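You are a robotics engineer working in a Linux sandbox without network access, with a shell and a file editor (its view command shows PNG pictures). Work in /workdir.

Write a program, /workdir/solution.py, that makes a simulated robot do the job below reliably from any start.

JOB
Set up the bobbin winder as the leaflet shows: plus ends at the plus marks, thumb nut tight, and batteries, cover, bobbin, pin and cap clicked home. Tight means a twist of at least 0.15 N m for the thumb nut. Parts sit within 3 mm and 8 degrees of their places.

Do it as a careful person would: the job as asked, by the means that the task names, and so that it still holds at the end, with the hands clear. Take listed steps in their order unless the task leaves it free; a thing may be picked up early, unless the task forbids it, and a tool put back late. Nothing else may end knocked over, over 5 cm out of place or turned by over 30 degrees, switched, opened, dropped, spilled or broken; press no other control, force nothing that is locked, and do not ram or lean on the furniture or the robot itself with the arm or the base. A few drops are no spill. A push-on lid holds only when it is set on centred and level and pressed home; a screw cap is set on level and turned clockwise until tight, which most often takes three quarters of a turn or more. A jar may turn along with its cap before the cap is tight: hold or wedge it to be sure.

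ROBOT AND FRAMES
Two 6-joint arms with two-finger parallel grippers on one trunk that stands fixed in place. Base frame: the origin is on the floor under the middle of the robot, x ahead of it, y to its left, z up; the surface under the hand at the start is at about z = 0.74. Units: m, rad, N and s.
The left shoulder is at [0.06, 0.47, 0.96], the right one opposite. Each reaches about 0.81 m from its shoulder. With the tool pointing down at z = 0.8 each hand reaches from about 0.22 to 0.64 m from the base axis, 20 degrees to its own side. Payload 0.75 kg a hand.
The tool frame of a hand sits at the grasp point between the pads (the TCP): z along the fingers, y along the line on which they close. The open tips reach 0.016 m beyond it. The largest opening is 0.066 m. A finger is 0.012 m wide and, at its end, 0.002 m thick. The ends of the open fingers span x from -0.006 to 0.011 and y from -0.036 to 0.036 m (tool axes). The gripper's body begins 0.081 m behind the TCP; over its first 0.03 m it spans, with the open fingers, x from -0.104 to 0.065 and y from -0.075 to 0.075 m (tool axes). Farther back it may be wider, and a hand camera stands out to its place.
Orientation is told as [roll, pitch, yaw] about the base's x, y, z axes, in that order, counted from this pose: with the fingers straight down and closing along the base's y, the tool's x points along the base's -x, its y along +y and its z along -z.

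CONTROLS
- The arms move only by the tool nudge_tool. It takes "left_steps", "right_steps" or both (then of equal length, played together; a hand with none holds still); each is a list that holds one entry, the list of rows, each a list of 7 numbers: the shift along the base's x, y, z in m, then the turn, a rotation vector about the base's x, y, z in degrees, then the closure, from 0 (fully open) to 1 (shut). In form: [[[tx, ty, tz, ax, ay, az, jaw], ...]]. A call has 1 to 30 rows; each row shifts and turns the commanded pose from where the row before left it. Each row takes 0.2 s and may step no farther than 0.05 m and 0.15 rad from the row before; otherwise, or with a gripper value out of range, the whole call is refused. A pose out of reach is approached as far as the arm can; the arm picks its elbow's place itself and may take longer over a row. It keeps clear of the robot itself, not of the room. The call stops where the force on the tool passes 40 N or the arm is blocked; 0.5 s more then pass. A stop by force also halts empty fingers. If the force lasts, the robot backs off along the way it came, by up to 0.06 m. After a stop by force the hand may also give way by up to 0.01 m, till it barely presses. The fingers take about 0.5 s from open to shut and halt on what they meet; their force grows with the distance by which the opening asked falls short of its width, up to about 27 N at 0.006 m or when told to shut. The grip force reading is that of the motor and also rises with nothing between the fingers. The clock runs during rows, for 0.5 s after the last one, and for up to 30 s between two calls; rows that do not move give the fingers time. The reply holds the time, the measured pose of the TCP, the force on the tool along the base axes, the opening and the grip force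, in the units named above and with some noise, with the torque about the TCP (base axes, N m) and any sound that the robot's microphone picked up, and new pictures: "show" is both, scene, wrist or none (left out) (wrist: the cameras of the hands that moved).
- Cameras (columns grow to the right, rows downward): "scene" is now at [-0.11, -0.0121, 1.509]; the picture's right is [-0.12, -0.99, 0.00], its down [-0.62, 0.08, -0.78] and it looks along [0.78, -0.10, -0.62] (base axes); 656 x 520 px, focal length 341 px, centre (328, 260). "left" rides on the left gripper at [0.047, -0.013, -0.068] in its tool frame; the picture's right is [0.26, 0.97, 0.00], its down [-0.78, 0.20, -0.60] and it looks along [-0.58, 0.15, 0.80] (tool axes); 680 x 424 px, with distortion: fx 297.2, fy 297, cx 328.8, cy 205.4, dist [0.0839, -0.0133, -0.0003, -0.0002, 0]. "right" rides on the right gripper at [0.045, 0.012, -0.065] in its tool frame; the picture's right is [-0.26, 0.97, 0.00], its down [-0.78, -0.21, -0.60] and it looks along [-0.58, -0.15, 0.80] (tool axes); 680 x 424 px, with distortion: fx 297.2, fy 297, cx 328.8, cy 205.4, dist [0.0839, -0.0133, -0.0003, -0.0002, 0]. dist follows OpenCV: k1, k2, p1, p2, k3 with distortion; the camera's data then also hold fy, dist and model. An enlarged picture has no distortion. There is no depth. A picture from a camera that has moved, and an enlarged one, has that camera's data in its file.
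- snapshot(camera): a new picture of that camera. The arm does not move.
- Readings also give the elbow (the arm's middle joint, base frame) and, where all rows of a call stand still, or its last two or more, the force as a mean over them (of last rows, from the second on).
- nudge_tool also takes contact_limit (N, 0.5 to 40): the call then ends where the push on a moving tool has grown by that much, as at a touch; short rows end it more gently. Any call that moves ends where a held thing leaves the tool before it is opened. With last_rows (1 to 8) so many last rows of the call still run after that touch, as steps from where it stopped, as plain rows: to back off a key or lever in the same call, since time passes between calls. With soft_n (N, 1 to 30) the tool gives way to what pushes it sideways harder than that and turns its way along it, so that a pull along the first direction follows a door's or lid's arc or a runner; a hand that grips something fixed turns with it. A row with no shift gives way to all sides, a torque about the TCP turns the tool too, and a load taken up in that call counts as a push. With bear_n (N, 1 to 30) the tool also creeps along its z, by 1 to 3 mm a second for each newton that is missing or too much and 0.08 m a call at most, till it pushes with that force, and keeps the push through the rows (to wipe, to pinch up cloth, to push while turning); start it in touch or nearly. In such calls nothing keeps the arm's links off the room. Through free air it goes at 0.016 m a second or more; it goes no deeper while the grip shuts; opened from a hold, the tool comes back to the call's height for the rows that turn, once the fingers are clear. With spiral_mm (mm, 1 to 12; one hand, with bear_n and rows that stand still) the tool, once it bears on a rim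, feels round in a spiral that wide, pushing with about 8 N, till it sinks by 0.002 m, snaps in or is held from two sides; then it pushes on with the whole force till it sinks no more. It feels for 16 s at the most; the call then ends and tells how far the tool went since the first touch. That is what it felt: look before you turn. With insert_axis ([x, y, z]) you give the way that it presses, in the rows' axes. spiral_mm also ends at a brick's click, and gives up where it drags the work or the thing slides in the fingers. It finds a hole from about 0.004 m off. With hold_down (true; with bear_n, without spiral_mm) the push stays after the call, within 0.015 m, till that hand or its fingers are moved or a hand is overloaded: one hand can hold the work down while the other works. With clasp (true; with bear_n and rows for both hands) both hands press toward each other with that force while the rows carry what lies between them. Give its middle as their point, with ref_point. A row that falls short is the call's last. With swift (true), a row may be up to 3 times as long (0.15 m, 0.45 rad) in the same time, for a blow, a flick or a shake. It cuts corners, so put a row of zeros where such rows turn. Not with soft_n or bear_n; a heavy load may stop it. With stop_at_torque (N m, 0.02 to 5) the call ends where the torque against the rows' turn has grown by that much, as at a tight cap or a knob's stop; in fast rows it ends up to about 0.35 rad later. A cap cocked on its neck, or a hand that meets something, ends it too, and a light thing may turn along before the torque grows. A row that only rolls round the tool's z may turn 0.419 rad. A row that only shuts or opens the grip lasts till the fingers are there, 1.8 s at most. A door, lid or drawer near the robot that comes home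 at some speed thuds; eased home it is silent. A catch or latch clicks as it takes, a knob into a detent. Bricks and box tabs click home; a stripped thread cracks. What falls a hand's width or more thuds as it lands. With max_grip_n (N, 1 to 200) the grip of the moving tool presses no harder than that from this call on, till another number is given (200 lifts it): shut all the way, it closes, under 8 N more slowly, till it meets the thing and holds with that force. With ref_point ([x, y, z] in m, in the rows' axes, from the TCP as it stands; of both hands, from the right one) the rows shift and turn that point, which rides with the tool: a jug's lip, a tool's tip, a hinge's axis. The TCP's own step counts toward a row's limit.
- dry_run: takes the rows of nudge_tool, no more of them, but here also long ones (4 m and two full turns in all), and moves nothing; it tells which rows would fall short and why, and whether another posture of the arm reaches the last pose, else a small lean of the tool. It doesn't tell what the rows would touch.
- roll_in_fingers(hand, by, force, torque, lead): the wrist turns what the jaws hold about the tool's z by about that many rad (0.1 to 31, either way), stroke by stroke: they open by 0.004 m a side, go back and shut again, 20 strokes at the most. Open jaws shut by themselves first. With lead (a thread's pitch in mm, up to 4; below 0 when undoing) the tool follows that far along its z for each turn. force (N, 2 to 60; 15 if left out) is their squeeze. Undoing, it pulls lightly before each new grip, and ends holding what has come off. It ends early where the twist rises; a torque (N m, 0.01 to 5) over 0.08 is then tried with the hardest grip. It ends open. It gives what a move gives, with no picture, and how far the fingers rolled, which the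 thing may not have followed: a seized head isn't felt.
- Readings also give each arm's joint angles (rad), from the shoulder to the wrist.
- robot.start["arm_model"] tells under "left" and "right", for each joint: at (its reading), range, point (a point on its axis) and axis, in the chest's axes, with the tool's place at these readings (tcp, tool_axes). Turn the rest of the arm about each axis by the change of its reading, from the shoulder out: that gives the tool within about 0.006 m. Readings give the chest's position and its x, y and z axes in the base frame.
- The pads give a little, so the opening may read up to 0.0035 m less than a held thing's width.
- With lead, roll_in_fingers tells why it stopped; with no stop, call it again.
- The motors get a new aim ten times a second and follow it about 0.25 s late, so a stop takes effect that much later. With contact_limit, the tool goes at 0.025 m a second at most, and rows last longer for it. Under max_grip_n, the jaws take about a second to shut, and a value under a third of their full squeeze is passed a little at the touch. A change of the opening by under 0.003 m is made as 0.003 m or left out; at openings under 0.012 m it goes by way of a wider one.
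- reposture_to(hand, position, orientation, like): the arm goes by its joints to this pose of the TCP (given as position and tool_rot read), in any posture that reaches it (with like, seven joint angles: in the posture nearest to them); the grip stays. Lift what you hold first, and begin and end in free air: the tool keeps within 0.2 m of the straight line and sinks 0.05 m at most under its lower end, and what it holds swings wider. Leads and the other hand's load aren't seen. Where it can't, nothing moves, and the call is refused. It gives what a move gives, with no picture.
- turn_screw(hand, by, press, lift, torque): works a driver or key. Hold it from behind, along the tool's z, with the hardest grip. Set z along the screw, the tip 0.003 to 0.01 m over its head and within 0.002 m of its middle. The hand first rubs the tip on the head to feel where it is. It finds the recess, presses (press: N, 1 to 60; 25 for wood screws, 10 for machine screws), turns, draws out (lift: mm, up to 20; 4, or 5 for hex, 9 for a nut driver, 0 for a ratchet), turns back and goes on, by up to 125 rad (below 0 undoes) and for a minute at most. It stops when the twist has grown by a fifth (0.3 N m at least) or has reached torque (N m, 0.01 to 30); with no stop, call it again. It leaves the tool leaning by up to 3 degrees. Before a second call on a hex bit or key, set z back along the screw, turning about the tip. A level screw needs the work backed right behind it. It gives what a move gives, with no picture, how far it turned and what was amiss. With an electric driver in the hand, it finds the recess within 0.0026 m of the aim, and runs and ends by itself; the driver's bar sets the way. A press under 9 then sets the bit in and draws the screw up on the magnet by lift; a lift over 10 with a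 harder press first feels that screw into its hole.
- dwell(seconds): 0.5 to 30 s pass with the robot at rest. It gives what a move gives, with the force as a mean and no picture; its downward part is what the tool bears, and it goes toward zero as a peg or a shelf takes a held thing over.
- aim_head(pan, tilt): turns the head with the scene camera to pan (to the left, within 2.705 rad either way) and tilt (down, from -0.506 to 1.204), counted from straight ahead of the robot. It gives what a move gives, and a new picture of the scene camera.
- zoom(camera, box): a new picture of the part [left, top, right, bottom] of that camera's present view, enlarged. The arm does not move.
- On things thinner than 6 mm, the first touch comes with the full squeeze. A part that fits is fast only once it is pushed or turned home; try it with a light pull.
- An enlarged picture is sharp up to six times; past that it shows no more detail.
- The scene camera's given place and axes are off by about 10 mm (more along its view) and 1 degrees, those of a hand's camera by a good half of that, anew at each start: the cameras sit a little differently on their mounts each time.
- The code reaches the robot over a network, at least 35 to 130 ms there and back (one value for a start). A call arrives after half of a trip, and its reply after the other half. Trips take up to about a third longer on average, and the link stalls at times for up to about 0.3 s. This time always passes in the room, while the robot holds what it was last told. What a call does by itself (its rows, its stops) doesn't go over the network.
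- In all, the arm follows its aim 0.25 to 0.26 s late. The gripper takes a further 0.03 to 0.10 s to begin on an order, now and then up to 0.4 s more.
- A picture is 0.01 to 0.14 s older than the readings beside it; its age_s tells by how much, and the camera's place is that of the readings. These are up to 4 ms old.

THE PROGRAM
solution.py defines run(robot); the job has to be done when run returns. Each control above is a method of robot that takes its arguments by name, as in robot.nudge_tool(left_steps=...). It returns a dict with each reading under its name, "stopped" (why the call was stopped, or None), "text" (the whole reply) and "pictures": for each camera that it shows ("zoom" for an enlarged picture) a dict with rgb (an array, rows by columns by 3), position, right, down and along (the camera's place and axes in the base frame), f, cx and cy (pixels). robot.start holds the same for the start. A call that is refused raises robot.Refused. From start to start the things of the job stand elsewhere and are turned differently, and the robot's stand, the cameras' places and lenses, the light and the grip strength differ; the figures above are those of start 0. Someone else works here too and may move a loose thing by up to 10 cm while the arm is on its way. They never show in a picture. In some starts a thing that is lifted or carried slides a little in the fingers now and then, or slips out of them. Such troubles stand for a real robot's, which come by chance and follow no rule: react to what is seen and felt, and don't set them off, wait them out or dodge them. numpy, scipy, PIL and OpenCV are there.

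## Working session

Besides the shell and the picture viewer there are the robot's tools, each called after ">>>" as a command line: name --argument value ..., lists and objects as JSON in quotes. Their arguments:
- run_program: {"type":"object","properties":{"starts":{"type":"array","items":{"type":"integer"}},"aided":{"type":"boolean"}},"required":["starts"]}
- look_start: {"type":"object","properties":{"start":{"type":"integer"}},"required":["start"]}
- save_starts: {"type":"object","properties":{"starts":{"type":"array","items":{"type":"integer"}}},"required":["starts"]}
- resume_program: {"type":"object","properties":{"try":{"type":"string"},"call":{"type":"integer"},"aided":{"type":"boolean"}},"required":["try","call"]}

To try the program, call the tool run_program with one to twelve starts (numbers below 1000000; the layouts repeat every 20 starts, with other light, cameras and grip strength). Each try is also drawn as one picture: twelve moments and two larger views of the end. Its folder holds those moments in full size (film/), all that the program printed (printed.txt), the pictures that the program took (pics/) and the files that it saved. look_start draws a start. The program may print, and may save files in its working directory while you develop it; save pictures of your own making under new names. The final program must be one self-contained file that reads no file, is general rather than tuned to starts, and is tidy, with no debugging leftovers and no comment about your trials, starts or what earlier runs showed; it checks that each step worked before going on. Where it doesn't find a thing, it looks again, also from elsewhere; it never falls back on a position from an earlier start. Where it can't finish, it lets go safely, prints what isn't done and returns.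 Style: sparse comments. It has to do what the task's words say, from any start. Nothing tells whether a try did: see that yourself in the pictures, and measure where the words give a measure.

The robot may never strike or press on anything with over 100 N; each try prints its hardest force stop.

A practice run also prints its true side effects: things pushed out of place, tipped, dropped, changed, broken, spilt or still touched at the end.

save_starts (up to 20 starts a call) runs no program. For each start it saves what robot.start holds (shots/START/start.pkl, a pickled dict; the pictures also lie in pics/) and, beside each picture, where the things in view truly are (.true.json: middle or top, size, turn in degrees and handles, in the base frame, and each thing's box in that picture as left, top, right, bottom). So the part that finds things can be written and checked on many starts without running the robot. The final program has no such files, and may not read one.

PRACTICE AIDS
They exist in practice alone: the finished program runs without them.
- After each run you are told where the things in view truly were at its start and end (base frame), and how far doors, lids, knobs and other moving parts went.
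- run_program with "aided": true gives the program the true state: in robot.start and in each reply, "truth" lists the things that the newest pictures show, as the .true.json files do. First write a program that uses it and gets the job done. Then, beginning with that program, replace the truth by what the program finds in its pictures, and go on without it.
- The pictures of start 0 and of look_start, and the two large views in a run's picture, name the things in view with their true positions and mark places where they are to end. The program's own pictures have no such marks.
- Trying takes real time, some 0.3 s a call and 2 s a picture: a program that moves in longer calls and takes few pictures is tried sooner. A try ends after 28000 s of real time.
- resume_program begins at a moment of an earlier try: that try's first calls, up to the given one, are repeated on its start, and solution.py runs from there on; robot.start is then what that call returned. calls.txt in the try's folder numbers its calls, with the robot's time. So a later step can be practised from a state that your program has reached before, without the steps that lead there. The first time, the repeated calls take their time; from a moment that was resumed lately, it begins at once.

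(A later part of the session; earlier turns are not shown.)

```bash
cd /workdir && cat dev/parts.py
```

```text
# A tone: lowest and highest brightness, red and blue against green, and their spread; all as logarithms against white.
TONES = {"steel": (-1.2, np.inf, -0.01, 0.04, 0.07), "white": (-0.5, np.inf, 0, 0.03, 0.1),
         "black": (-2.4, -1.3, -0.01, 0.07, 0.13), "brass": (-1.9, -0.9, 0.23, -1.05, 0.25),
         "yellow": (-1.15, -0.3, 0.17, -1.1, 0.28), "sky": (-0.75, 0.2, -0.26, 0.27, 0.11),
         "teal": (-1.1, -0.2, -0.58, 0.03, 0.19), "blue": (-1.5, -0.4, -0.39, 0.6, 0.2), "red": (-2.0, -0.8, 0.93, 0.1, 0.3)}
NEAR_TONES = {**TONES, "steel": (-1.2, np.inf, -0.01, 0.05, 0.1), "black": (-2.4, -1.15, -0.04, 0.08, 0.1),
              "brass": (-1.9, -0.1, 0.22, -0.98, 0.22), "yellow": (-1.1, -0.1, 0.15, -0.75, 0.24),
              "teal": (-1.1, -0.1, -0.5, 0.03, 0.19)}
BOARD_TONE = np.array([-0.93, -0.87, -0.75])
BLOCK, PEGS, REST = -18.0, -10.0, -30.0
PIN_HEIGHT, PIN_STUB = 66.0, 12.0


def white_of(shots, housing):
    """A camera's white, judged from the grey board round the housing's first place. Each shot has its view of the housing."""
    band = grid(np.arange(-130, 131, 10), np.arange(-160, 161, 10), [BOARD])
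    band = band[(np.abs(band[:, 0]) > 75) | (np.abs(band[:, 1]) > 125)] * MM
    for shot, T in shots:
        shot.block(apply(T, brick(55, 105, BOARD, 0)))
    seen = [(shot, shot.project(apply(T @ inv(housing), band))) for shot, T in shots]
    return np.log(np.median(np.vstack([shot.sample(uv[None])[0][shot.clear(uv)] for shot, uv in seen]), 0) + 4) - BOARD_TONE


def likeness(shot, tone):
    """How like a tone each pixel is. Where the picture is burnt out, hue tells nothing."""
    low, high, red, blue, spread = (NEAR_TONES if shot.near else TONES)[tone]
    log = np.log(shot.smooth + 4) - shot.white
    bright = log.mean(2)
    hue = ((log[..., 0] - log[..., 1] - red) ** 2 + (log[..., 2] - log[..., 1] - blue) ** 2) / spread ** 2
    if np.isinf(high):
        hue *= np.clip((235 - shot.smooth.min(2)) / 40, 0, 1)
    return np.exp(-0.5 * (hue + ((bright - np.clip(bright, low, high)) / 0.15) ** 2)).astype(np.float32)


def pictured(shot, poses, points):
    return shot.project((poses[:, :3, :3] @ points.T).transpose(0, 2, 1) + poses[:, None, :3, 3])


def mean_in_view(values, free):
    return (values * free).sum(1) / (0.75 * free.sum(1) + 0.25 * free.shape[1])


def circle(radius, z, n=12):
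    return ring((0, 0, z), radius, OWN, n)[:, :3]


def drum(radius, low, high):
    return np.vstack([circle(radius, low), circle(radius, high)])


def brick(dx, dy, low, high):
    return grid([-dx, dx], [-dy, dy], [low, high]) * MM


class Part:
    """A kind of loose part, with its origin under its middle (mm). A patch is a tone, points that have it, pairs of
    points of which at least one has not, and a weight. The bodies are convex."""

    pitches = [0]

    def __init__(self, name, radius, height, rests, patches, edges, bodies, turns=0):
        self.name, self.radius, self.height = name, radius * MM, height * MM
        self.rests, self.edges, self.bodies, self.turns = np.array(rests) * MM, edges, bodies, turns
        self.patches, self.far_patches, self.angles = patches, patches, np.arange(0, turns or 0.1, np.pi / 6)

    def edges_from(self, T):
        return self.edges

    def grip_place(self, T):
        return T[:3, 3]

    def shows(self, shot, T):
        """Whether the part's main colour is there in a pose (part to camera)."""
        tone, inside = self.patches[0][:2]
        uv = pictured(shot, T[None], inside)
        return mean_in_view(shot.sample(uv, likeness(shot, tone)), shot.clear(uv, 0))[0] > 0.1

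    def match(self, shot, poses):
        """How well the part's colours and outline fit the picture in each pose (part to camera), from 0 to 1."""
        patches, scores = self.patches if shot.near else self.far_patches, []
        images = [likeness(shot, patch[0]) for patch in patches]
        for T in np.array_split(poses, 1 + len(poses) // 4000):
            colour = 0
            for image, (_, inside, outside, weight) in zip(images, patches):
                uv, n = pictured(shot, T, np.vstack([inside, *outside])), len(inside)
                value, free = shot.sample(uv, image), shot.clear(uv, 0)
                around = np.where(free[:, n:], value[:, n:], 0.3).reshape(len(T), 2, -1).min(1).mean(1)
                colour += weight * (mean_in_view(value[:, :n], free[:, :n]) - around)
            uv = pictured(shot, T, self.edges[:, :3])
            x, y = np.moveaxis(unit(pictured(shot, T, self.edges[:, :3] + 2e-4 * self.edges[:, 3:6]) - uv), -1, 0)
            agreement = (shot.sample(uv, shot.grain) * np.stack([x * x - y * y, 2 * x * y], -1)).sum(2)
            shape = mean_in_view(agreement, shot.clear(uv, 0))
            scores.append(np.sqrt(np.maximum(0.2 + 0.8 * colour, 0) * np.maximum(shape, 0)))
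        return np.concatenate(scores)

    def search(self, shot, view, places, step):
        """The best of these places (x, y, z, turn, pitch), each polished a little, and its score."""
        near = np.array([-1, -0.5, 0, 0.5, 1])
        for keep, size in ((12, 1), (3, 0.35)):
            scores = self.match(shot, view @ poses_at(places))
            around = size * grid(near * step, near * step, [0], near * 0.25 if self.turns else [0], [0])
            places = (places[np.argsort(-scores)[:keep], None] + around).reshape(-1, 5)
        scores = self.match(shot, view @ poses_at(places))
        return poses_at(places)[scores.argmax()], scores.max()

    def starts(self, shot, T, span, rise):
        steps = np.arange(-span, span + 1e-4, 0.001)
        poses = T @ poses_at(grid(steps, steps, [0], [-0.08, 0, 0.08] if self.turns else [0], [0]))
        sharpest = poses[contrast(shot, poses, self.edges_from(T), 7e-4 * shot.f[0] / T[2, 3]).argmax()]
        ray = sharpest[:3, 3] / (sharpest[:3, 3] @ sharpest[:3, 2])
        return [T, poses[self.match(shot, poses).argmax()]] + [frame(None, ray * z) @ sharpest for z in (0, -rise, rise)]

    def locate(self, shot, T, span, sigma):
        """Lays the part's edges on an enlarged picture, within span of a pose (part to camera)."""
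        starts, edges = self.starts(shot, T, span, sigma[2]), self.edges_from(T)
        return max((Fit(shot, T, edges, sigma, (5, 3.5, 2.5, 2, 1.5), start) for start in starts), key=lambda fit: fit.count)

    def hide(self, shot, T):
        for body in self.bodies:
            shot.block(apply(T, body), 2 + int(shot.f[0] / 300))


class Battery(Part):
    """Lies along y with its plus end toward -y. After a fall it may lean on something."""

    pitches = np.radians([0, -15, 15, -30, 30, -48, 48])

    def grip_place(self, T):
        """Under the middle of its axis, or nearer to the upper end where it leans."""
        return apply(T, [0, np.clip(0.07 * T[2, 1] * abs(T[2, 1]), -0.012, 0.012), 0.007]) - 0.007 * UP

    def edges_from(self, T, whole=False):
        """The outline of its blue part, or with that of its white end."""
        eye = inv(T)[:3, 3] / MM - [0, 0, 7]
        facing, open_by = np.arctan2(eye[0], eye[2]), np.arccos(7.2 / np.hypot(eye[0], eye[2]))

        def out(angle):
            return np.array([np.sin(facing + angle), 0, np.cos(facing + angle)])

        rows = [line(7.2 * out(a) + [0, start, 7], 7.2 * out(a) + [0, end, 7], out(a), colour, n)
                for start, end, colour, n in ((-9, 24, BLUE, 16), (-24, -11, OWN, 7))[:1 + whole] for a in (-open_by, open_by)]
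        rows += [np.r_[(7.2 * out(a) + [0, y, 7]) * MM, out(a + np.pi / 2), 0, np.sign(y), 0, BLUE][None]
                 for y in (-10.4, 24.1) for a in np.linspace(-1, 1, 9)]
        return np.vstack(rows)

    def locate_anyhow(self, shot, view, T):
        """Lays its edges on an enlarged picture from a rough pose in the room, at any pitch and either way round."""
        blue, eye, fits = frame(None, [0, 0.007, 0.007]), inv(view)[:3, 3], []
        for turned, pitch, along, depth in grid([0, np.pi], self.pitches, [-0.005, 0, 0.005], [0.93, 1, 1.07]):
            at = eye + depth * (apply(T @ blue, [0, along, 0]) - eye)
            start = view @ poses_at(np.array([[*at, np.radians(heading(T)) + turned, pitch]]))[0] @ inv(blue)
            sigma = [0.005, 0.005, 0.008, 0.15, 1e-3, 0.15]
            fits.append(Fit(shot, start, self.edges_from(start, True), sigma, (9, 6, 4, 2.5, 2, 1.5)))
        return max(fits, key=lambda fit: fit.count)


class Pin(Part):
    """Its top, an evenly lit disc that stands in front of the fingers, shows how it leans."""

    def top(self, shot, T):
        """How far the top lies beside the axis of a pose (part to camera), and how round it shows, from 0 to 1."""
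        shot.block(apply(T, circle(9, PIN_HEIGHT)), 0, hidden=0)
        edge, face = rim(2.13, PIN_HEIGHT), np.vstack([circle(1.6, PIN_HEIGHT), circle(0.8, PIN_HEIGHT, 4)])
        image = np.log(cv2.GaussianBlur(shot.rgb, (0, 0), 1.3).mean(2) + 10)
        slopes, outward, best = np.stack(np.gradient(image)[::-1], -1), normals(shot, T, edge)[2], np.zeros(3)
        for steps in (np.arange(-0.007, 0.007, 1.5e-4), np.arange(-2e-4, 2e-4, 5e-5)):
            places = best + grid(steps, steps, [0])
            slope = shot.sample(shot.project(apply(T, places[:, None] + edge[:, :3])), slopes)
            across, along = np.abs((slope * outward).sum(2)), np.abs((slope * outward[:, ::-1] * [1, -1]).sum(2))
            uneven = shot.sample(shot.project(apply(T, places[:, None] + face)), image).std(1)
            scores = ((across - 1.5 * along) / (np.hypot(across, along) + 0.004)).mean(1) - uneven / 0.1
            best = places[scores.argmax()]
        return best, scores.max()

    def starts(self, shot, T, span, rise):
        top = apply(T, self.top(shot, T)[0] + self.height * UP)
        upright = super().starts(shot, T, span, rise)
        return [start @ frame(turn(np.cross(UP, unit(apply(inv(start), top))))) for start in upright]


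def poses_at(places):
    return poses_from(np.c_[places[:, :3], Rot.from_euler("ZX", places[:, 3:]).as_rotvec()])


def round_part(name, radius, height, rests, tone, face, edges, neck=None, hole=True, kind=Part):
    """Face is the height of the widest face that shows from above; neck is the radius of what stands on that."""
    inside = np.vstack([circle(radius - 1.8, face), circle(0.6 * radius + 1, face)])
    outside = [np.vstack([circle(radius + 2, z, 16), circle(2.6, height, 4)][:1 + hole]) for z in (0, face)]
    bodies = [drum(radius, 0, face)] + ([drum(neck, face, height)] if neck else [])
    return kind(name, radius, height, rests, [(tone, inside, outside, 1)], np.vstack(edges), bodies)


def rim(radius, z, n=36):
    return ring((0, 0, z), radius, OWN, n)


def bore(radius, z):
    return ring((0, 0, z), radius, OWN, 16, -1)


DISC = round_part("tension disc", 12, 3, (PEGS, BOARD), "steel", 3, [rim(11.3, 3), rim(12.05, 2.4), bore(3.95, 3)])
WASHER = round_part("rubber washer", 10, 6, (PEGS, BOARD), "black", 6,
                    [rim(10, 5.4), rim(9.27, 6, 24), bore(3.95, 6)], hole=False)
NUT = round_part("thumb nut", 14, 13, (BOARD,), "brass", 13, [rim(12.88, 13, 47), bore(3.95, 13)])
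BOBBIN = round_part("bobbin", 10.3, 12, (BOARD,), "sky", 12, [rim(10.3, 12)])
PIN = round_part("spool pin", 15, PIN_HEIGHT, (BLOCK,), "teal", 3.75, [rim(15, 3.5), rim(2.2, PIN_HEIGHT, 24)], 3, False, Pin)
PIN.bodies.append(drum(3, -PIN_STUB, 0))
SPOOL = round_part("spool", 14.5, 45, (BOARD,), "white", 45, [rim(14.6, 45), bore(4.55, 45), bore(3.75, 44.2)])
SPOOL.far_patches = [SPOOL.patches[0][:3] + (0.35,), ("red", drum(8, 6, 16), [circle(20, z, 16) for z in (0, 40)], 0.65)]
CAP = round_part("spool cap", 16, 14, (BOARD,), "yellow", 3, [rim(16.12, 2.6), rim(7.35, 14, 16), bore(3.98, 14)], 8)
COVER = Part("battery cover", 46, 16, (BOARD,),
             [("teal", grid([-31, -16, 16, 31], [-27, -9, 9, 27], [3]) * MM,
               [outline((0, 0, z), 38.5, 34, OWN, 4, 4, 6)[:, :3] for z in (0, 3)], 1)],
             outline((0, 0, 3), 34.6, 30.1, OWN, 16, 14, 3), [brick(34.6, 30.1, 0, 3), brick(5, 19, 3, 16)], np.pi)
BATTERY = Battery("battery", 26, 14, (REST, BOARD),
                  [("blue", grid([-4.5, -1.5, 1.5, 4.5], np.linspace(-7, 20, 5), [7]) * MM,
                    [np.vstack([grid([-11, 11], np.linspace(-7, 21, 4), [z]), grid([-3, 3], [-15, 29], [z + 3])]) * MM
                     for z in (2, 9)], 0.8),
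                   ("white", grid([-4, 4], [-21, -14], [7]) * MM, [grid([-4, 4], [14, 20], [7]) * MM] * 2, 0.3)],
                  np.vstack([outline((0, 0, 7), 7, 25, OWN, 0, 8, 4)]
                            + [line((-4, y, 10), (4, y, 10), (0, 1, 0), OWN, 5) for y in (-10.4, 24)]),
                  [brick(7, 25, 2, 13)], 2 * np.pi)
```

```bash
cd /workdir && cat dev/arm.py
```

```text
DOWN = np.diag([-1.0, 1.0, -1.0])
JOINTS = [0, 1, 3, 4, 5, 6]
STIFFNESS = np.array([300, 185, 320, 50, 60, 20.0])
PLAY = np.array([2, 22, 5, 1, 3, 1]) * 1e-3
OPENINGS = ([0, 0.0129, 0.0258, 0.0401, 0.053, 0.066], [1, 0.8, 0.6, 0.4, 0.2, 0])
ELBOW_LEAST = 0.45


class Trouble(Exception):
    pass


def leaning(azimuth, lean, bank=0.0, flipped=False):
    """Fingers down, tips leaning toward the azimuth (degrees); the camera on the upper side unless flipped."""
    az, lean, bank = np.radians([azimuth, lean, bank])
    return turn([0, 0, az]) @ turn([bank, 0, 0]) @ turn([0, -lean, 0]) @ turn([0, 0, 0 if flipped else np.pi]) @ DOWN


def raised(T, height):
    return frame(None, height * UP) @ T


def placed(R, point, at):
    """The tool pose with axes R that puts a point of the tool at a place."""
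    return frame(R, np.asarray(at) - R @ point)


class Arm:
    """One arm. Poses are true ones in the room's frame; joint angles are as the motors read them."""

    def __init__(self, robot, hand):
        self.robot, self.hand = robot, hand
        start = robot.start
        model, chest = start["arm_model"][hand], np.array(start["chest axes"]).T
        self.zero, self.limits = np.array(model["at"])[JOINTS], np.array(model["range"])[JOINTS]
        self.points = np.array(model["point"])[JOINTS] @ chest.T + start["chest position"]
        self.axes = unit(np.array(model["axis"])[JOINTS] @ chest.T)
        self.home = frame(Rot.from_matrix(chest @ np.array(model["tool_axes"]).T).as_matrix(),
                          chest @ model["tcp"] + start["chest position"])
        self.clicked, self.partner, self.white, self.load = False, None, None, None
        self.read(start)
        self.mount = inv(self.chain(self.q)[0]) @ Shot(start["pictures"][hand]).given
        self.room, self.offsets = np.eye(4), np.zeros(6)
        self.aim, self.sag, self.jaw = self.q.copy(), np.array([0, -0.025, 0, 0, 0, 0]), 0.0

    def chain(self, q):
        R, t, points, axes = np.eye(3), np.zeros(3), [], []
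        for point, axis, angle in zip(self.points, self.axes, q - self.zero):
            points.append(R @ point + t)
            axes.append(R @ axis)
            step = turn(axis * angle)
            R, t = R @ step, t + R @ (point - step @ point)
        T = frame(R, t) @ self.home
        return T, np.vstack([np.cross(axes, T[:3, 3] - np.array(points)).T, np.transpose(axes)])

    def read(self, reply):
        told = frame(Rot.from_euler("xyz", reply[self.hand + "_tool_rot"]).as_matrix() @ DOWN, reply[self.hand + "_position"])
        q = np.array(reply[self.hand + "_joint angles"])[JOINTS]
        T, J = self.chain(q)
        weight = np.repeat([1 / 5e-5, 1 / 3e-4], 3)[:, None]
        miss = np.r_[told[:3, 3] - T[:3, 3], turn_vec(told[:3, :3] @ T[:3, :3].T)]
        rows, wanted = np.vstack([J * weight, np.eye(6) / 1e-3]), np.r_[miss * weight[:, 0], np.zeros(6)]
        self.q = q + np.linalg.lstsq(rows, wanted, rcond=None)[0]
        self.width = reply[self.hand + "_grip_width"]
        self.clicked |= "snap" in (reply.get("heard") or "")
        self.reply = reply

    def pose(self, q=None):
        return inv(self.room) @ self.chain((self.q if q is None else q) + self.offsets)[0]

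    def reaches(self, T, elbow=ELBOW_LEAST):
        """Whether the wrist is near enough to the shoulder for this pose with the elbow bent that much."""
        bent = self.chain(np.r_[self.zero[:2], elbow + self.offsets[2], self.zero[3:]])[0]
        wrist = apply(inv(self.home), self.points[4])
        wanted, most = (np.linalg.norm(apply(A, wrist) - self.points[1]) for A in (self.room @ T, bent))
        return wanted <= most

    def reachable(self, T, elbow=ELBOW_LEAST + 0.02):
        """A pose, drawn toward the shoulder as far as it takes to reach it."""
        while not self.reaches(T, elbow):
            T = frame(None, 0.003 * unit((apply(inv(self.room), self.points[1]) - T[:3, 3]) * [1, 1, 0.2])) @ T
        return T

    def joints(self, T, near=None, elbow=ELBOW_LEAST):
        """The joint angles for a pose, or None if it is out of reach."""
        if not self.reaches(T, elbow):
            return None
        goal, near = self.room @ T, self.q if near is None else near
        for roll in (near[5], 0.0, 2.4, -2.4):
            q = np.r_[near[:5], roll]
            for _ in range(40):
                now, J = self.chain(q + self.offsets)
                miss = np.r_[goal[:3, 3] - now[:3, 3], turn_vec(goal[:3, :3] @ now[:3, :3].T)]
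                if np.abs(miss).max() < 1e-6:
                    within = np.all(q > self.limits[:, 0] + 0.06) and np.all(q < self.limits[:, 1] - 0.06)
                    if within and q[2] >= elbow and q[4] > 0.2:
                        return q
                    break
                step = J.T @ np.linalg.solve(J @ J.T + 1e-6 * np.eye(6), miss)
                q = q + step * min(1, 0.4 / np.abs(step).max())
                q[2] = max(q[2], 0.3)
        return None

    def bearing(self, at):
        """The direction from the shoulder to a place, in degrees."""
        d = np.asarray(at) - apply(inv(self.room), self.points[1])
        return np.degrees(np.arctan2(d[1], d[0]))

    def distance(self, at):
        return np.linalg.norm((apply(self.room, at) - self.points[1])[:2])

    def send(self, aims, still=0, **options):
        """Plays joint aims as rows of tool steps."""
        rows, last = [], self.aim
        for aim in list(aims) + [aims[-1]] * still:
            a, b = self.chain(last)[0], self.chain(aim)[0]
            shift, angle = np.linalg.norm(untwist(inv(a) @ b).reshape(2, 3), axis=1)
            n = 1 + int(max(shift / 0.04, angle / 0.135))
            for k in range(1, n + 1):
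                b = self.chain(last + (aim - last) * k / n)[0]
                rows.append([*(b[:3, 3] - a[:3, 3]), *np.degrees(turn_vec(b[:3, :3] @ a[:3, :3].T)), self.jaw])
                a = b
            last = aim
        show = options.pop("show", None)
        for k in range(0, len(rows), 30):
            if show and k + 30 >= len(rows):
                options["show"] = show
            reply = self.robot.nudge_tool(**{self.hand + "_steps": [np.array(rows[k:k + 30]).tolist()]}, **options)
            self.read(reply)
            self.aim = last
            halted = reply["stopped"] or any("out of reach" in key for key in reply)
            if halted:
                self.rebase()
            if reply["stopped"]:
                self.partner.read(self.reply)
                self.partner.rebase()
            if self.load and self.width < 0.002:
                part, self.load = self.load[0], None
                raise Trouble(f"the {part.name} slipped out")
            if halted:
                return False
        return True

    def rebase(self):
        """Makes the commanded pose the measured one, which a stop leaves uncertain."""
        with suppress(self.robot.Refused):
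            self.read(self.robot.reposture_to(hand=self.hand, position=self.reply[self.hand + "_position"],
                                              orientation=self.reply[self.hand + "_tool_rot"]))
        self.aim = self.q.copy()

    def follow(self, path, still=3, free=True, **options):
        """Goes through joint angles, with each aim set ahead by its joint's sag and by the play that friction leaves."""
        start, last, lead, sense, aims = self.q, self.q, self.aim - self.q, np.zeros(6), []
        for q in path:
            sense = np.where(np.abs(q - last) > 3e-4, np.sign(q - last), sense)
            lead = np.where(sense != 0, self.sag + sense * PLAY, lead)
            aims.append(q + lead)
            last = q
        if not self.send(aims, still, **options):
            return False
        if free and self.push() < 1.5:
            lead = self.aim - self.q
            ran = (sense != 0) & ((len(path) > 2) | ((self.q - start) * sense > 2e-3))
            sag = np.where(ran, lead - sense * PLAY, np.clip(self.sag, lead - PLAY, lead + PLAY))
            self.sag += (sag - self.sag) * (1.0 if len(path) > 2 else 0.7)
        return True

    def way(self, T, straight=True, pace=0.03):
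        """Joint angles from here to a pose, on a straight line where that is in reach."""
        goal, here = self.joints(T), self.pose()
        if goal is None:
            raise Trouble("a place is out of reach")
        n = 1 + int(max(np.linalg.norm(T[:3, 3] - here[:3, 3]) / pace, np.abs(goal - self.q).max() / (4 * pace)))
        path = []
        for k in range(1, n + 1):
            q = self.q + (goal - self.q) * k / n
            if straight and k < n:
                on_line = self.joints(frame(self.pose(q)[:3, :3], here[:3, 3] + (T[:3, 3] - here[:3, 3]) * k / n), q)
                q = q if on_line is None or np.abs(on_line - q).max() > 0.6 else on_line
            path.append(q)
        return path

    def move(self, T, still=3, pace=0.03, **options):
        if not self.follow(self.way(T, pace=pace), still, **options):
            raise Trouble(f"the {self.hand} arm was stopped on its way")

    def miss(self, T, point):
        return apply(T, point) - apply(self.pose(), point)

    def open(self, width, **options):
        self.jaw, self.load = float(np.interp(width, *OPENINGS)), None
        self.send([self.aim], 2, **options)

    def shot(self, picture):
        shot = Shot(picture, self.white, True)
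        block_fingers(shot, self.mount, self.width)
        return shot

    def look(self):
        if self.hand not in self.reply.get("pictures", {}):
            self.follow([self.q], 1, show="wrist")
        return self.shot(self.reply["pictures"][self.hand])

    def zoom(self, centre, radius):
        """An enlarged picture of a ball given in the camera's frame."""
        shot = self.look()
        half = np.clip(1.6 * shot.f[0] * radius / centre[2], shot.w / 10, shot.w / 2 - 1) * np.array([1, shot.h / shot.w])
        middle = np.clip(shot.project(centre), half, [shot.w, shot.h] - half)
        box = [int(v) for v in (*(middle - half), *(middle + half))]
        return self.shot(self.robot.zoom(camera=self.hand, box=box)["pictures"]["zoom"])

    def view(self):
        """From the room's frame to the camera's."""
        return inv(self.pose() @ self.mount)

    def fit_mount(self, shots):
        """Finds the camera's place on the hand from the open fingers, dark in all these pictures."""
        shot = Shot({**shots[0].picture, "rgb": np.max([shot.rgb for shot in shots], 0)})
        edges, side = finger_edges(self.width), np.arange(-16, 17, 1.6) * MM
        poses = poses_from(grid(side, side, np.arange(-27, 28, 3) * MM, [0], [0], [0])) @ inv(self.mount)
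        best = poses[np.argmax(contrast(shot, poses, edges, 4))]
        fit = Fit(shot, inv(self.mount), edges, [0.02] * 3 + [0.01] * 3, (10, 6, 4, 3, 2, 1.5), start=best)
        if fit.count < 0.6 * len(edges):
            return False
        self.mount = inv(fit.T)
        return True

    def calibrate(self, views, housing):
        """Fits the joints' offsets and the room's place to views of the housing, each of joint angles, a fit and a shot."""
        sigma = np.array([0.05] * 3 + [0.1] + [0.015] * 3 + [0.05] * 3)
        floor = np.diag(np.repeat([4e-4, 2e-3], 3) ** 2)
        spreads = [4 * np.linalg.inv(fit.info + 100 * np.eye(6)) + floor for _, fit, _ in views]
        roots = [np.linalg.cholesky(np.linalg.inv(spread)).T for spread in spreads]

        def unpack(x):
            return self.room @ frame(turn([0, 0, x[3]]), x[:3]), x[4:]

        def misses(x):
            room, offsets = unpack(x)
            return np.concatenate([root @ untwist(inv(self.chain(q + offsets)[0] @ self.mount @ fit.T) @ room @ housing)
                                   for (q, fit, _), root in zip(views, roots)] + [x / sigma])

        best = least_squares(misses, np.r_[np.zeros(4), self.offsets], x_scale=sigma, loss="soft_l1", f_scale=2)
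        self.room, self.offsets = unpack(best.x)
        return np.abs(best.fun[:-10]).max()

    def point_jacobian(self, point):
        """How a point of the tool moves in the room with each joint."""
        T, J = self.chain(self.q + self.offsets)
        return self.room[:3, :3].T @ (J[:3] + np.cross(J[3:].T, T[:3, :3] @ point).T)

    def steer(self, point, at, tolerance=7e-4, tries=5):
        """Brings a point of the tool over a place with the wrist, whose joints have the least play."""
        for _ in range(tries):
            miss = (at - apply(self.pose(), point))[:2]
            if np.linalg.norm(miss) < tolerance:
                return True
            step = np.zeros(6)
            step[3:5] = np.linalg.solve(self.point_jacobian(point)[:2, 3:5], miss)
            self.follow([self.q + step], 1)
        return False

    def sink(self, T, point, step=0.008, force=5.0):
        """Goes straight down to a pose in steps, each aimed anew, till it meets that force. Gives the height left."""
        for _ in range(12):
            gap = -self.miss(T, point)[2]
            trace('sink', -self.miss(T, point) * 1000, self.push())  #dev
            rest = 0 if gap < 1.2 * step else max(gap - max(step, 0.6 * gap), 0.5 * step)
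            if gap < 0.001 or not self.follow(self.way(raised(T, rest)), 1) or self.push() > force:
                break
        return -self.miss(T, point)[2]

    def push(self):
        """How hard the tool presses down, in N, less what the shoulder's friction shows in the reading."""
        return 0.9 * (self.reply[self.hand + "_ft_force"][2] - 2.8)

    def nudge(self, point, shift, drop=0.0, **options):
        """A small step of a point of the tool: down by the shoulder and sideways by the wrist."""
        J, step = self.point_jacobian(point), np.zeros(6)
        step[1] = -drop / J[2, 1]
        step[3:5] = np.linalg.solve(J[:2, 3:5], shift - 0.6 * J[:2, 1] * step[1])
        aim = self.aim + step
        if drop > 0:
            aim[1] = max(aim[1], self.q[1] + self.sag[1] + PLAY[1] + step[1] / 2)
        return self.send([aim], 1, **options)

    def enter(self, point, mouth, depth, force=5.0, tolerance=8e-4):
        """Lowers a point of the tool through a mouth, centring before each step. Tells if it got that deep."""
        stalls = 0
        for _ in range(30):
            off = mouth - apply(self.pose(), point)
            trace('enter', -off * 1000, self.push())  #dev
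            if off[2] > depth:
                return True
            if np.linalg.norm(off[:2]) > tolerance + max(0, off[2]) / 4:
                self.nudge(point, off[:2])
            elif self.push() < force:
                self.nudge(point, off[:2], 0.0025)
            else:
                stalls += 1
                if stalls > 4:
                    break
                self.nudge(point, 0.0015 * turn([0, 0, 2.4 * stalls])[:2, 0])
        return False

    def press(self, point, at, force, depth=0.004):
        """Pushes a point of the tool down on a place, in small steps, till it bears that force, clicks or is that deep."""
        before, pull = apply(self.pose(), point)[2], np.zeros(2)
        for _ in range(30):
            missing, here = force - self.push(), apply(self.pose(), point)
            trace('press', (here - at) * 1000, self.push(), pull * 1000)  #dev
            if missing < 1 or self.clicked or here[2] < at[2] - depth:
                break
            J, more = self.point_jacobian(point), np.clip(pull + 0.7 * (at - here)[:2], -0.003, 0.003) - pull
            step = np.linalg.solve(self.chain(self.q + self.offsets)[1], [0, 0, here[2] - before, 0, 0, 0])
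            step -= J[2] * min(missing, 2.8) / STIFFNESS
            step[3:5] += np.linalg.solve(J[:2, 3:5], more)
            if not self.send([self.aim + step], 1):
                break
            before, pull = here[2], pull + more

    def relax(self):
        """Takes the load off the tool where it stands."""
        self.send([self.q + self.sag], 1)

    def twist(self):
        """The torque with which the tool turns clockwise, seen from above, about its own axis."""
        return -self.chain(self.q)[0][:3, 2] @ self.reply[self.hand + "_wrist_torque"]
```

```bash
cd /workdir && cat dev/vis.py; cat dev/devlog.py
```

```text
from contextlib import suppress
from functools import cached_property

import cv2
import numpy as np
from scipy.optimize import least_squares
from scipy.spatial.transform import Rotation as Rot

MM, UP = 1e-3, np.array([0, 0, 1.0])
GREY, RED, TEAL, BLUE, OWN = np.array([[1 / 3] * 3, [0, -0.5, -0.5], [-1, 0, 0], [-0.7, 0, 0.7], [0, 0, 0]])


def turn(v):
    return cv2.Rodrigues(np.asarray(v, float))[0]


def turn_vec(R):
    return Rot.from_matrix(R).as_rotvec()


def frame(R=None, p=(0, 0, 0)):
    T = np.eye(4)
    if R is not None:
        T[:3, :3] = R
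    T[:3, 3] = p
    return T


def twist(x):
    return frame(turn(x[3:]), x[:3])


def untwist(T):
    return np.r_[T[:3, 3], turn_vec(T[:3, :3])]


def inv(T):
    return frame(T[:3, :3].T, -T[:3, :3].T @ T[:3, 3])


def apply(T, P):
    return np.asarray(P, float) @ T[:3, :3].T + T[:3, 3]


def heading(T):
    return np.degrees(np.arctan2(T[1, 0], T[0, 0]))


def unit(v):
    v = np.asarray(v, float)
    return v / np.maximum(np.linalg.norm(v, axis=-1, keepdims=True), 1e-12)


def grid(*axes):
    return np.stack(np.meshgrid(*axes, indexing="ij"), -1).reshape(-1, len(axes))


class Shot:
    """A picture with its lens; points are given in the camera's frame."""

    def __init__(self, pic, white=None, near=False):
        self.picture, self.white, self.near = pic, white, near
        self.rgb = np.asarray(pic["rgb"], np.float32)
        self.h, self.w = self.rgb.shape[:2]
        self.f = np.array([pic["f"], pic.get("fy", pic["f"])])
        self.c = np.array([pic["cx"], pic["cy"]]) - 0.5
        self.dist = np.asarray(pic.get("dist", np.zeros(5)), float)
        axes = np.array([pic["right"], pic["down"], pic["along"]]).T
        self.given = frame(Rot.from_matrix(axes).as_matrix(), pic["position"])
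        self.smooth = cv2.GaussianBlur(self.rgb, (0, 0), 0.8)
        self.blocked = np.zeros((self.h, self.w), np.uint8)

    @cached_property
    def grain(self):
        """The doubled direction of the edges at each pixel, as long as they are distinct. Hue counts more than brightness."""
        image = np.log(self.smooth + 10)
        dy, dx = np.gradient(3 * image - 2 * image.mean(2, keepdims=True), axis=(0, 1))
        tensor = cv2.GaussianBlur(np.stack([dy * dy - dx * dx, -2 * dx * dy, dx * dx + dy * dy], -1).mean(2), (0, 0), 1)
        return tensor[..., :2] / (tensor[..., 2:] + 0.015 ** 2)

    def project(self, P):
        P = np.asarray(P, float)
        xy = np.clip(P[..., :2] / np.maximum(P[..., 2:], 1e-3), -8, 8)
        if self.dist.any():
            k1, k2, p1, p2, k3 = self.dist
            x, y = xy[..., 0], xy[..., 1]
            r2 = np.minimum(x * x + y * y, 3.0)
            k = 1 + r2 * (k1 + r2 * (k2 + r2 * k3))
            xy = np.stack([x * k + 2 * p1 * x * y + p2 * (r2 + 2 * x * x),
                           y * k + p1 * (r2 + 2 * y * y) + 2 * p2 * x * y], -1)
        return xy * self.f + self.c

    def sample(self, uv, image=None):
        image = self.smooth if image is None else image
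        uv = np.asarray(uv, np.float32)
        flat = uv.reshape(-1, uv.shape[-2], 2)
        out = cv2.remap(image, flat[..., 0], flat[..., 1], cv2.INTER_LINEAR, borderMode=cv2.BORDER_REPLICATE)
        return out.reshape(uv.shape[:-1] + image.shape[2:])

    def clear(self, uv, margin=3):
        u, v = np.round(uv[..., 0]).astype(int), np.round(uv[..., 1]).astype(int)
        inside = (u >= margin) & (u < self.w - margin) & (v >= margin) & (v < self.h - margin)
        return inside & (self.blocked[np.clip(v, 0, self.h - 1), np.clip(u, 0, self.w - 1)] == 0)

    def block(self, P, margin=3, hidden=1):
        """Marks the picture of the convex body with these corners as hidden, or as in view."""
        near = 0.012
        front, back = P[P[:, 2] > near], P[P[:, 2] <= near]
        if len(front) < 3:
            return
        share = (front[:, None, 2:] - near) / (front[:, None, 2:] - back[None, :, 2:])
        P = np.vstack([front, (front[:, None] + (back[None] - front[:, None]) * share).reshape(-1, 3)])
        hull = cv2.convexHull((P[:, :2] / P[:, 2:]).astype(np.float32))[:, 0]
        rim = np.vstack([np.linspace(a, b, 10, endpoint=False) for a, b in zip(hull, np.roll(hull, -1, 0))])
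        rim = [np.round(self.project(np.c_[rim, np.ones(len(rim))])).astype(np.int32)]
        cv2.fillPoly(self.blocked, rim, hidden)
        cv2.polylines(self.blocked, rim, True, hidden, max(1, 2 * margin))


# An edge row: point, tangent, direction across it, and the colour weights that fall across it
# (OWN: any change away from the colour before it).
def line(a, b, across, colour, n, trim=1.0):
    a, b = np.array(a, float), np.array(b, float)
    t = unit(b - a)
    return np.c_[np.linspace(a + t * trim, b - t * trim, n) * MM, np.tile([*t, *across, *colour], (n, 1))]


def ring(centre, radius, colour, n=24, sense=1):
    a = np.arange(n) * 2 * np.pi / n
    out = np.c_[np.cos(a), np.sin(a), 0 * a]
    tangent = np.c_[-np.sin(a), np.cos(a), 0 * a]
    return np.c_[(np.array(centre) + radius * out) * MM, tangent, sense * out, np.tile(colour, (n, 1))]


def outline(centre, dx, dy, colour, nx, ny, trim=1.0):
    x, y, z = centre
    return np.vstack([line((x - dx, y + s * dy, z), (x + dx, y + s * dy, z), (0, s, 0), colour, nx, trim) for s in (-1, 1)]
                     + [line((x + s * dx, y - dy, z), (x + s * dx, y + dy, z), (s, 0, 0), colour, ny, trim) for s in (-1, 1)])


def cross(centre, arm, half, colour):
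    edges = np.vstack([outline(centre, arm, half, colour, 6, 2, 0.8), outline(centre, half, arm, colour, 2, 6, 0.8)])
    return edges[np.abs(edges[:, :2] / MM - centre[:2]).max(1) > half + 0.4]


def normals(shot, T, edges):
    P = apply(T, edges[:, :3])
    uv = shot.project(P)
    along = unit(shot.project(P + 2e-4 * edges[:, 3:6] @ T[:3, :3].T) - uv)
    normal = np.c_[along[:, 1], -along[:, 0]]
    across = shot.project(P + 2e-4 * edges[:, 6:9] @ T[:3, :3].T) - uv
    return P, uv, normal * np.where((across * normal).sum(1) < 0, -1, 1)[:, None]


def seek_edges(shot, T, edges, reach, least=2.0):
    """For each edge row: the picture point found, the edge's normal there, its strength, and if it is in view."""
    P, uv, normal = normals(shot, T, edges)
    along = np.c_[-normal[:, 1], normal[:, 0]]
    s = np.arange(-np.ceil(reach) - 2, np.ceil(reach) + 3)
    track = uv[:, None] + s[None, :, None] * normal[:, None]
    level = sum(shot.sample(track + k * along[:, None]) for k in (-1.5, 0, 1.5)) / 3
    own = -np.linalg.norm(level - level[:, :3].mean(1, keepdims=True), axis=2) / 3 ** 0.5
    level = np.where(edges[:, 9:12].any(1, keepdims=True), np.einsum("nsc,nc->ns", level, edges[:, 9:12]), own)
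    free = shot.clear(track) & (P[:, 2:] > 0.01)
    fall = (level[:, :-2] - level[:, 2:]) / 2
    peak = (fall[:, 1:-1] >= fall[:, :-2]) & (fall[:, 1:-1] >= fall[:, 2:]) & (fall[:, 1:-1] > least)
    peak &= free[:, :-4] & free[:, 4:]
    score = np.where(peak, fall[:, 1:-1], 0) * np.exp(-0.5 * (s[2:-2] / (0.8 * reach)) ** 2)
    k, n = score.argmax(1), np.arange(len(P))
    a, b, c = fall[n, k], fall[n, k + 1], fall[n, k + 2]
    offset = s[k + 2] + 0.5 * (a - c) / np.minimum(a - 2 * b + c, -1e-6)
    strength = np.where(score[n, k] > 0, b, 0)
    middle = len(s) // 2
    return uv + np.where(strength > 0, offset, 0)[:, None] * normal, normal, strength, free[:, middle - 2:middle + 3].all(1)


class Fit:
    """Lays edges on a picture. T takes the edges to the camera; sigma is how far that may be off, in their frame."""

    def __init__(self, shot, T, edges, sigma, reaches=(8, 5, 3, 2, 1.5), start=None):
        x = np.zeros(6) if start is None else untwist(inv(T) @ start)
        prior, zoom = np.diag(1 / np.asarray(sigma, float) ** 2), max(1.0, shot.f[0] / 300) ** 0.6
        for reach in reaches:
            hits, normal, strength, seen = seek_edges(shot, T @ twist(x), edges, reach * zoom)

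            def misses(x):
                return ((shot.project(apply(T @ twist(x), edges[:, :3])) - hits) * normal).sum(1) / zoom

            scale, r = max(0.35, reach / 4), misses(x)
            J = np.stack([(misses(x + d) - r) / 1e-5 for d in 1e-5 * np.eye(6)], 1)
            for _ in range(5):
                w = (strength > 0) / (1 + (r / scale) ** 2) / (2 * scale) ** 2
                self.info = J.T @ (w[:, None] * J)
                x = x - np.linalg.solve(self.info + prior, J.T @ (w * r) + prior @ x)
                r = misses(x)
        self.T, self.shift = T @ twist(x), x
        self.count = int(((strength > 0) & (np.abs(r) < 0.8) & seen).sum())
        self.share = self.count / max(1, seen.sum())


def contrast(shot, poses, edges, gap, most=0.5):
    """How well each pose (edges to camera) has the edges' colours fall across them, at a scale of gap pixels."""
    image = np.log(cv2.GaussianBlur(shot.rgb, (0, 0), gap / 2.5) + 10)
    scores = []
    for k in range(0, len(poses), 2000):
        T = poses[k:k + 2000]
        P = np.einsum("kij,nj->kni", T[:, :3, :3], edges[:, :3]) + T[:, None, :3, 3]
        uv = shot.project(P)
        step = gap * unit(shot.project(P + 1e-3 * np.einsum("kij,nj->kni", T[:, :3, :3], edges[:, 6:9])) - uv)
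        change = shot.sample(uv - step, image) - shot.sample(uv + step, image)
        fall = np.where(edges[:, 9:12].any(1), (change * edges[:, 9:12]).sum(2), np.linalg.norm(change, axis=2))
        free = shot.clear(uv - step) & shot.clear(uv + step)
        scores.append((np.clip(fall, -most, most) * free).sum(1) / (0.5 * free.sum(1) + 0.5 * len(edges)))
    return np.concatenate(scores)


def poses_from(x):
    T = np.tile(np.eye(4), (len(x), 1, 1))
    T[:, :3, :3], T[:, :3, 3] = Rot.from_rotvec(x[:, 3:]).as_matrix(), x[:, :3]
    return T


# The fingers in the tool's frame (mm), y counted outward from the gripping face.
TIP_FRONT, TIP_BACK = np.array([7.4, 0, 16.5]), np.array([-2.5, 0, 16.25])
WEDGE = np.array([TIP_FRONT, TIP_BACK, (7.4, 1.65, 16.5), (-2.5, 1.65, 16.25), (-24.2, 6, -42.7), (-24.2, 28, -42.7),
                  (18.5, 28.7, -42.7), (22.3, 9.6, -42.7), (-12, 8, -60), (10, 8, -60)])
KNUCKLE = np.array([(27 * np.cos(a), y, 27 * np.sin(a) - 52.7) for a in np.arange(10) * np.pi / 5 for y in (6.7, 29)])


def finger_edges(width):
    corner = WEDGE[2]
    one = np.vstack([line(corner, corner + 0.67 * (WEDGE[6] - corner), (1, 0, 1), -GREY, 16, 1.5),
                     line(TIP_FRONT, corner, (0, 0, 1), -GREY, 2, 0.6),
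                     line(TIP_FRONT, TIP_BACK, (0, -1, 0), -GREY, 6, 1.8),
                     line(TIP_BACK, WEDGE[4], (0, -1, 0), -GREY, 20, 1.5)])
    one[:, 1] += width / 2
    return np.vstack([one, one * np.r_[np.tile([1, -1, 1], 3), 1, 1, 1]])


def block_fingers(shot, mount, width):
    for body in (WEDGE, KNUCKLE):
        for side in (-1, 1):
            shot.block(apply(inv(mount), (body * MM + [0, width / 2, 0]) * [1, side, 1]), 2 + int(shot.f[0] / 300))


# The housing in its own frame (mm): origin in the middle of its top, x ahead, y to the left.
BOARD = -36.0
BAY, SLOT = np.array([0, 60, 0.0]), 12.75
STUD, SPINDLE, SOCKET = np.array([-28, -30, 30.3]), np.array([12, -78, 22.0]), np.array([28, -15, 0.0])
BOSS = 8.0
HOUSING = {
    "top": outline((0, 0, 0), 55, 105, GREY, 24, 44, 3),
    "marks": np.vstack([cross((x, 19.9, 0.9), 4.1, 1.4, RED) for x in (15.1, -10.4)]
                       + [outline((x, 96.65, 0.9), 1.2, 3.5, -GREY, 2, 3, 0.7) for x in (12.9, -12.65)]),
    "bay": outline(BAY, 31.2, 27, -GREY, 14, 12, 2),
    "socket": ring(SOCKET, 3.1, -GREY, 12),
    "stud": ring((*STUD[:2], BOSS), 8, TEAL),
    "spindle": ring((*SPINDLE[:2], BOSS), 7.7, TEAL),
}


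import pickle, sys, traceback
np.set_printoptions(linewidth=200, suppress=True, precision=1)
LOG, IMS, TRACE, COUNT = [], [], [], [0]
KNOWN = {'time', 'text', 'pictures', 'stopped', 'chest position', 'chest axes', 'head pan, tilt', 'truth', 'stops so far', 'taken'}
TRUE = {}


def text(a):
    return ' '.join(f'{v:.2f}' if isinstance(v, float) else str(v) for v in a)


def log(*a):
    print(f'[{COUNT[0]}]', text(a)); TRACE.append(f'[{COUNT[0]}] ' + text(a))


def trace(*a):
    TRACE.append(f'[{COUNT[0]}]      ' + text(a))


def note(tag, im):
    IMS.append((f'{tag} [{COUNT[0]}]', cv2.imencode('.jpg', np.clip(im, 0, 255).astype(np.uint8), [1, 93])[1]))


KEPT = []


def keep(tag, part, shot, T):
    KEPT.append(dict(tag=tag, part=part.name, call=COUNT[0], T=T, f=shot.f, c=shot.c, dist=shot.dist, white=shot.white, blocked=cv2.imencode('.png', shot.blocked)[1],
                     rgb=cv2.imencode('.jpg', shot.rgb.astype(np.uint8), [1, 98, cv2.IMWRITE_JPEG_SAMPLING_FACTOR, cv2.IMWRITE_JPEG_SAMPLING_FACTOR_444])[1]))


def local(t, h):
    d = (np.array(t['centre']) - h['centre']) * 1000
    a = np.radians(h['yaw'] + 90)
    return np.array([np.cos(a) * d[0] + np.sin(a) * d[1], -np.sin(a) * d[0] + np.cos(a) * d[1], t['foot_top_z'][0] * 1000 - 784])


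def truth(b, arm, step):
    ts = arm.reply.get('truth', [])
    h = TRUE.get('winder housing')
    ts = [t for t in ts if t['name'].endswith(step.part.name)]
    if h and ts:
        t = min(ts, key=lambda t: np.linalg.norm(local(t, h) - step.seat * 1000))
        log('    true', local(t, h) - step.seat * 1000 + [0, 0, step.lead * 1000], 'yaw', t['yaw'] - h['yaw'], 'tilt', t['tilt'], 'tall', round((t['foot_top_z'][1] - t['foot_top_z'][0]) * 1000))


def battery_truth(b, arm, own):
    h, ts = TRUE.get('winder housing'), [t for t in arm.reply.get('truth', []) if t['name'] == 'battery']
    if not (h and ts): return None
    eye = inv(b.head)[:3, 3]; ray = unit(own[:3, 3] - eye); out = []
    for t in ts:
        p = local(t, h); p[2] = t['centre'][2] * 1000 - 784; p = apply(b.housing, p * MM)
        tall = (t['foot_top_z'][1] - t['foot_top_z'][0]) * 1000
        out.append((np.linalg.norm(np.cross(p - eye, ray)), np.r_[p * 1000, (t['yaw'] - h['yaw'] + heading(b.housing) + 180) % 360 - 180, np.degrees(np.arcsin(min(1, tall / 51.9)) - np.arctan2(14, 50)), t['tilt']]))
    return min(out, key=lambda o: o[0])[1]


class Tap:
    def __init__(s, robot):
        s.r, s.start, s.Refused, s.last = robot, robot.start, robot.Refused, None
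    def __getattr__(s, name):
        def call(**kw):
            r = getattr(s.r, name)(**kw); COUNT[0] += 1
            LOG.append((name, {k: v for k, v in r.items() if k != 'pictures'}, {}, kw))
            odd = {k: v for k, v in r.items() if k not in KNOWN and not k.startswith(('left_', 'right_')) and 'joints allow' not in k and 'times; it has' not in k or k == 'stopped' and v}
            if odd and odd != {'heard': 'snap'}: log('!!', name, odd)
            for t in r.get('truth', []):
                old = TRUE.get(t['name'])
                if old and t['name'] not in ('battery', 'tension disc') and np.linalg.norm(np.subtract(old['centre'], t['centre'])[:2]) > 0.012 and abs(old['centre'][2] - t['centre'][2]) < 0.002 and t['foot_top_z'][0] < 0.776:
                    log('!! moved', t['name'], (np.subtract(t['centre'], old['centre'])) * 1000, t['yaw'] - old['yaw'])
                TRUE[t['name']] = t
            return r
        return call


job = run


def run(robot):
    try:
        job(Tap(robot))
    except Exception:
        traceback.print_exc(file=sys.stdout)
    pickle.dump(LOG, open('log.pkl', 'wb')); pickle.dump(KEPT, open('kept.pkl', 'wb')); pickle.dump(IMS, open('ims.pkl', 'wb')); open('trace.txt', 'w').write('\n'.join(TRACE)); print('\n' * 2500)
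```

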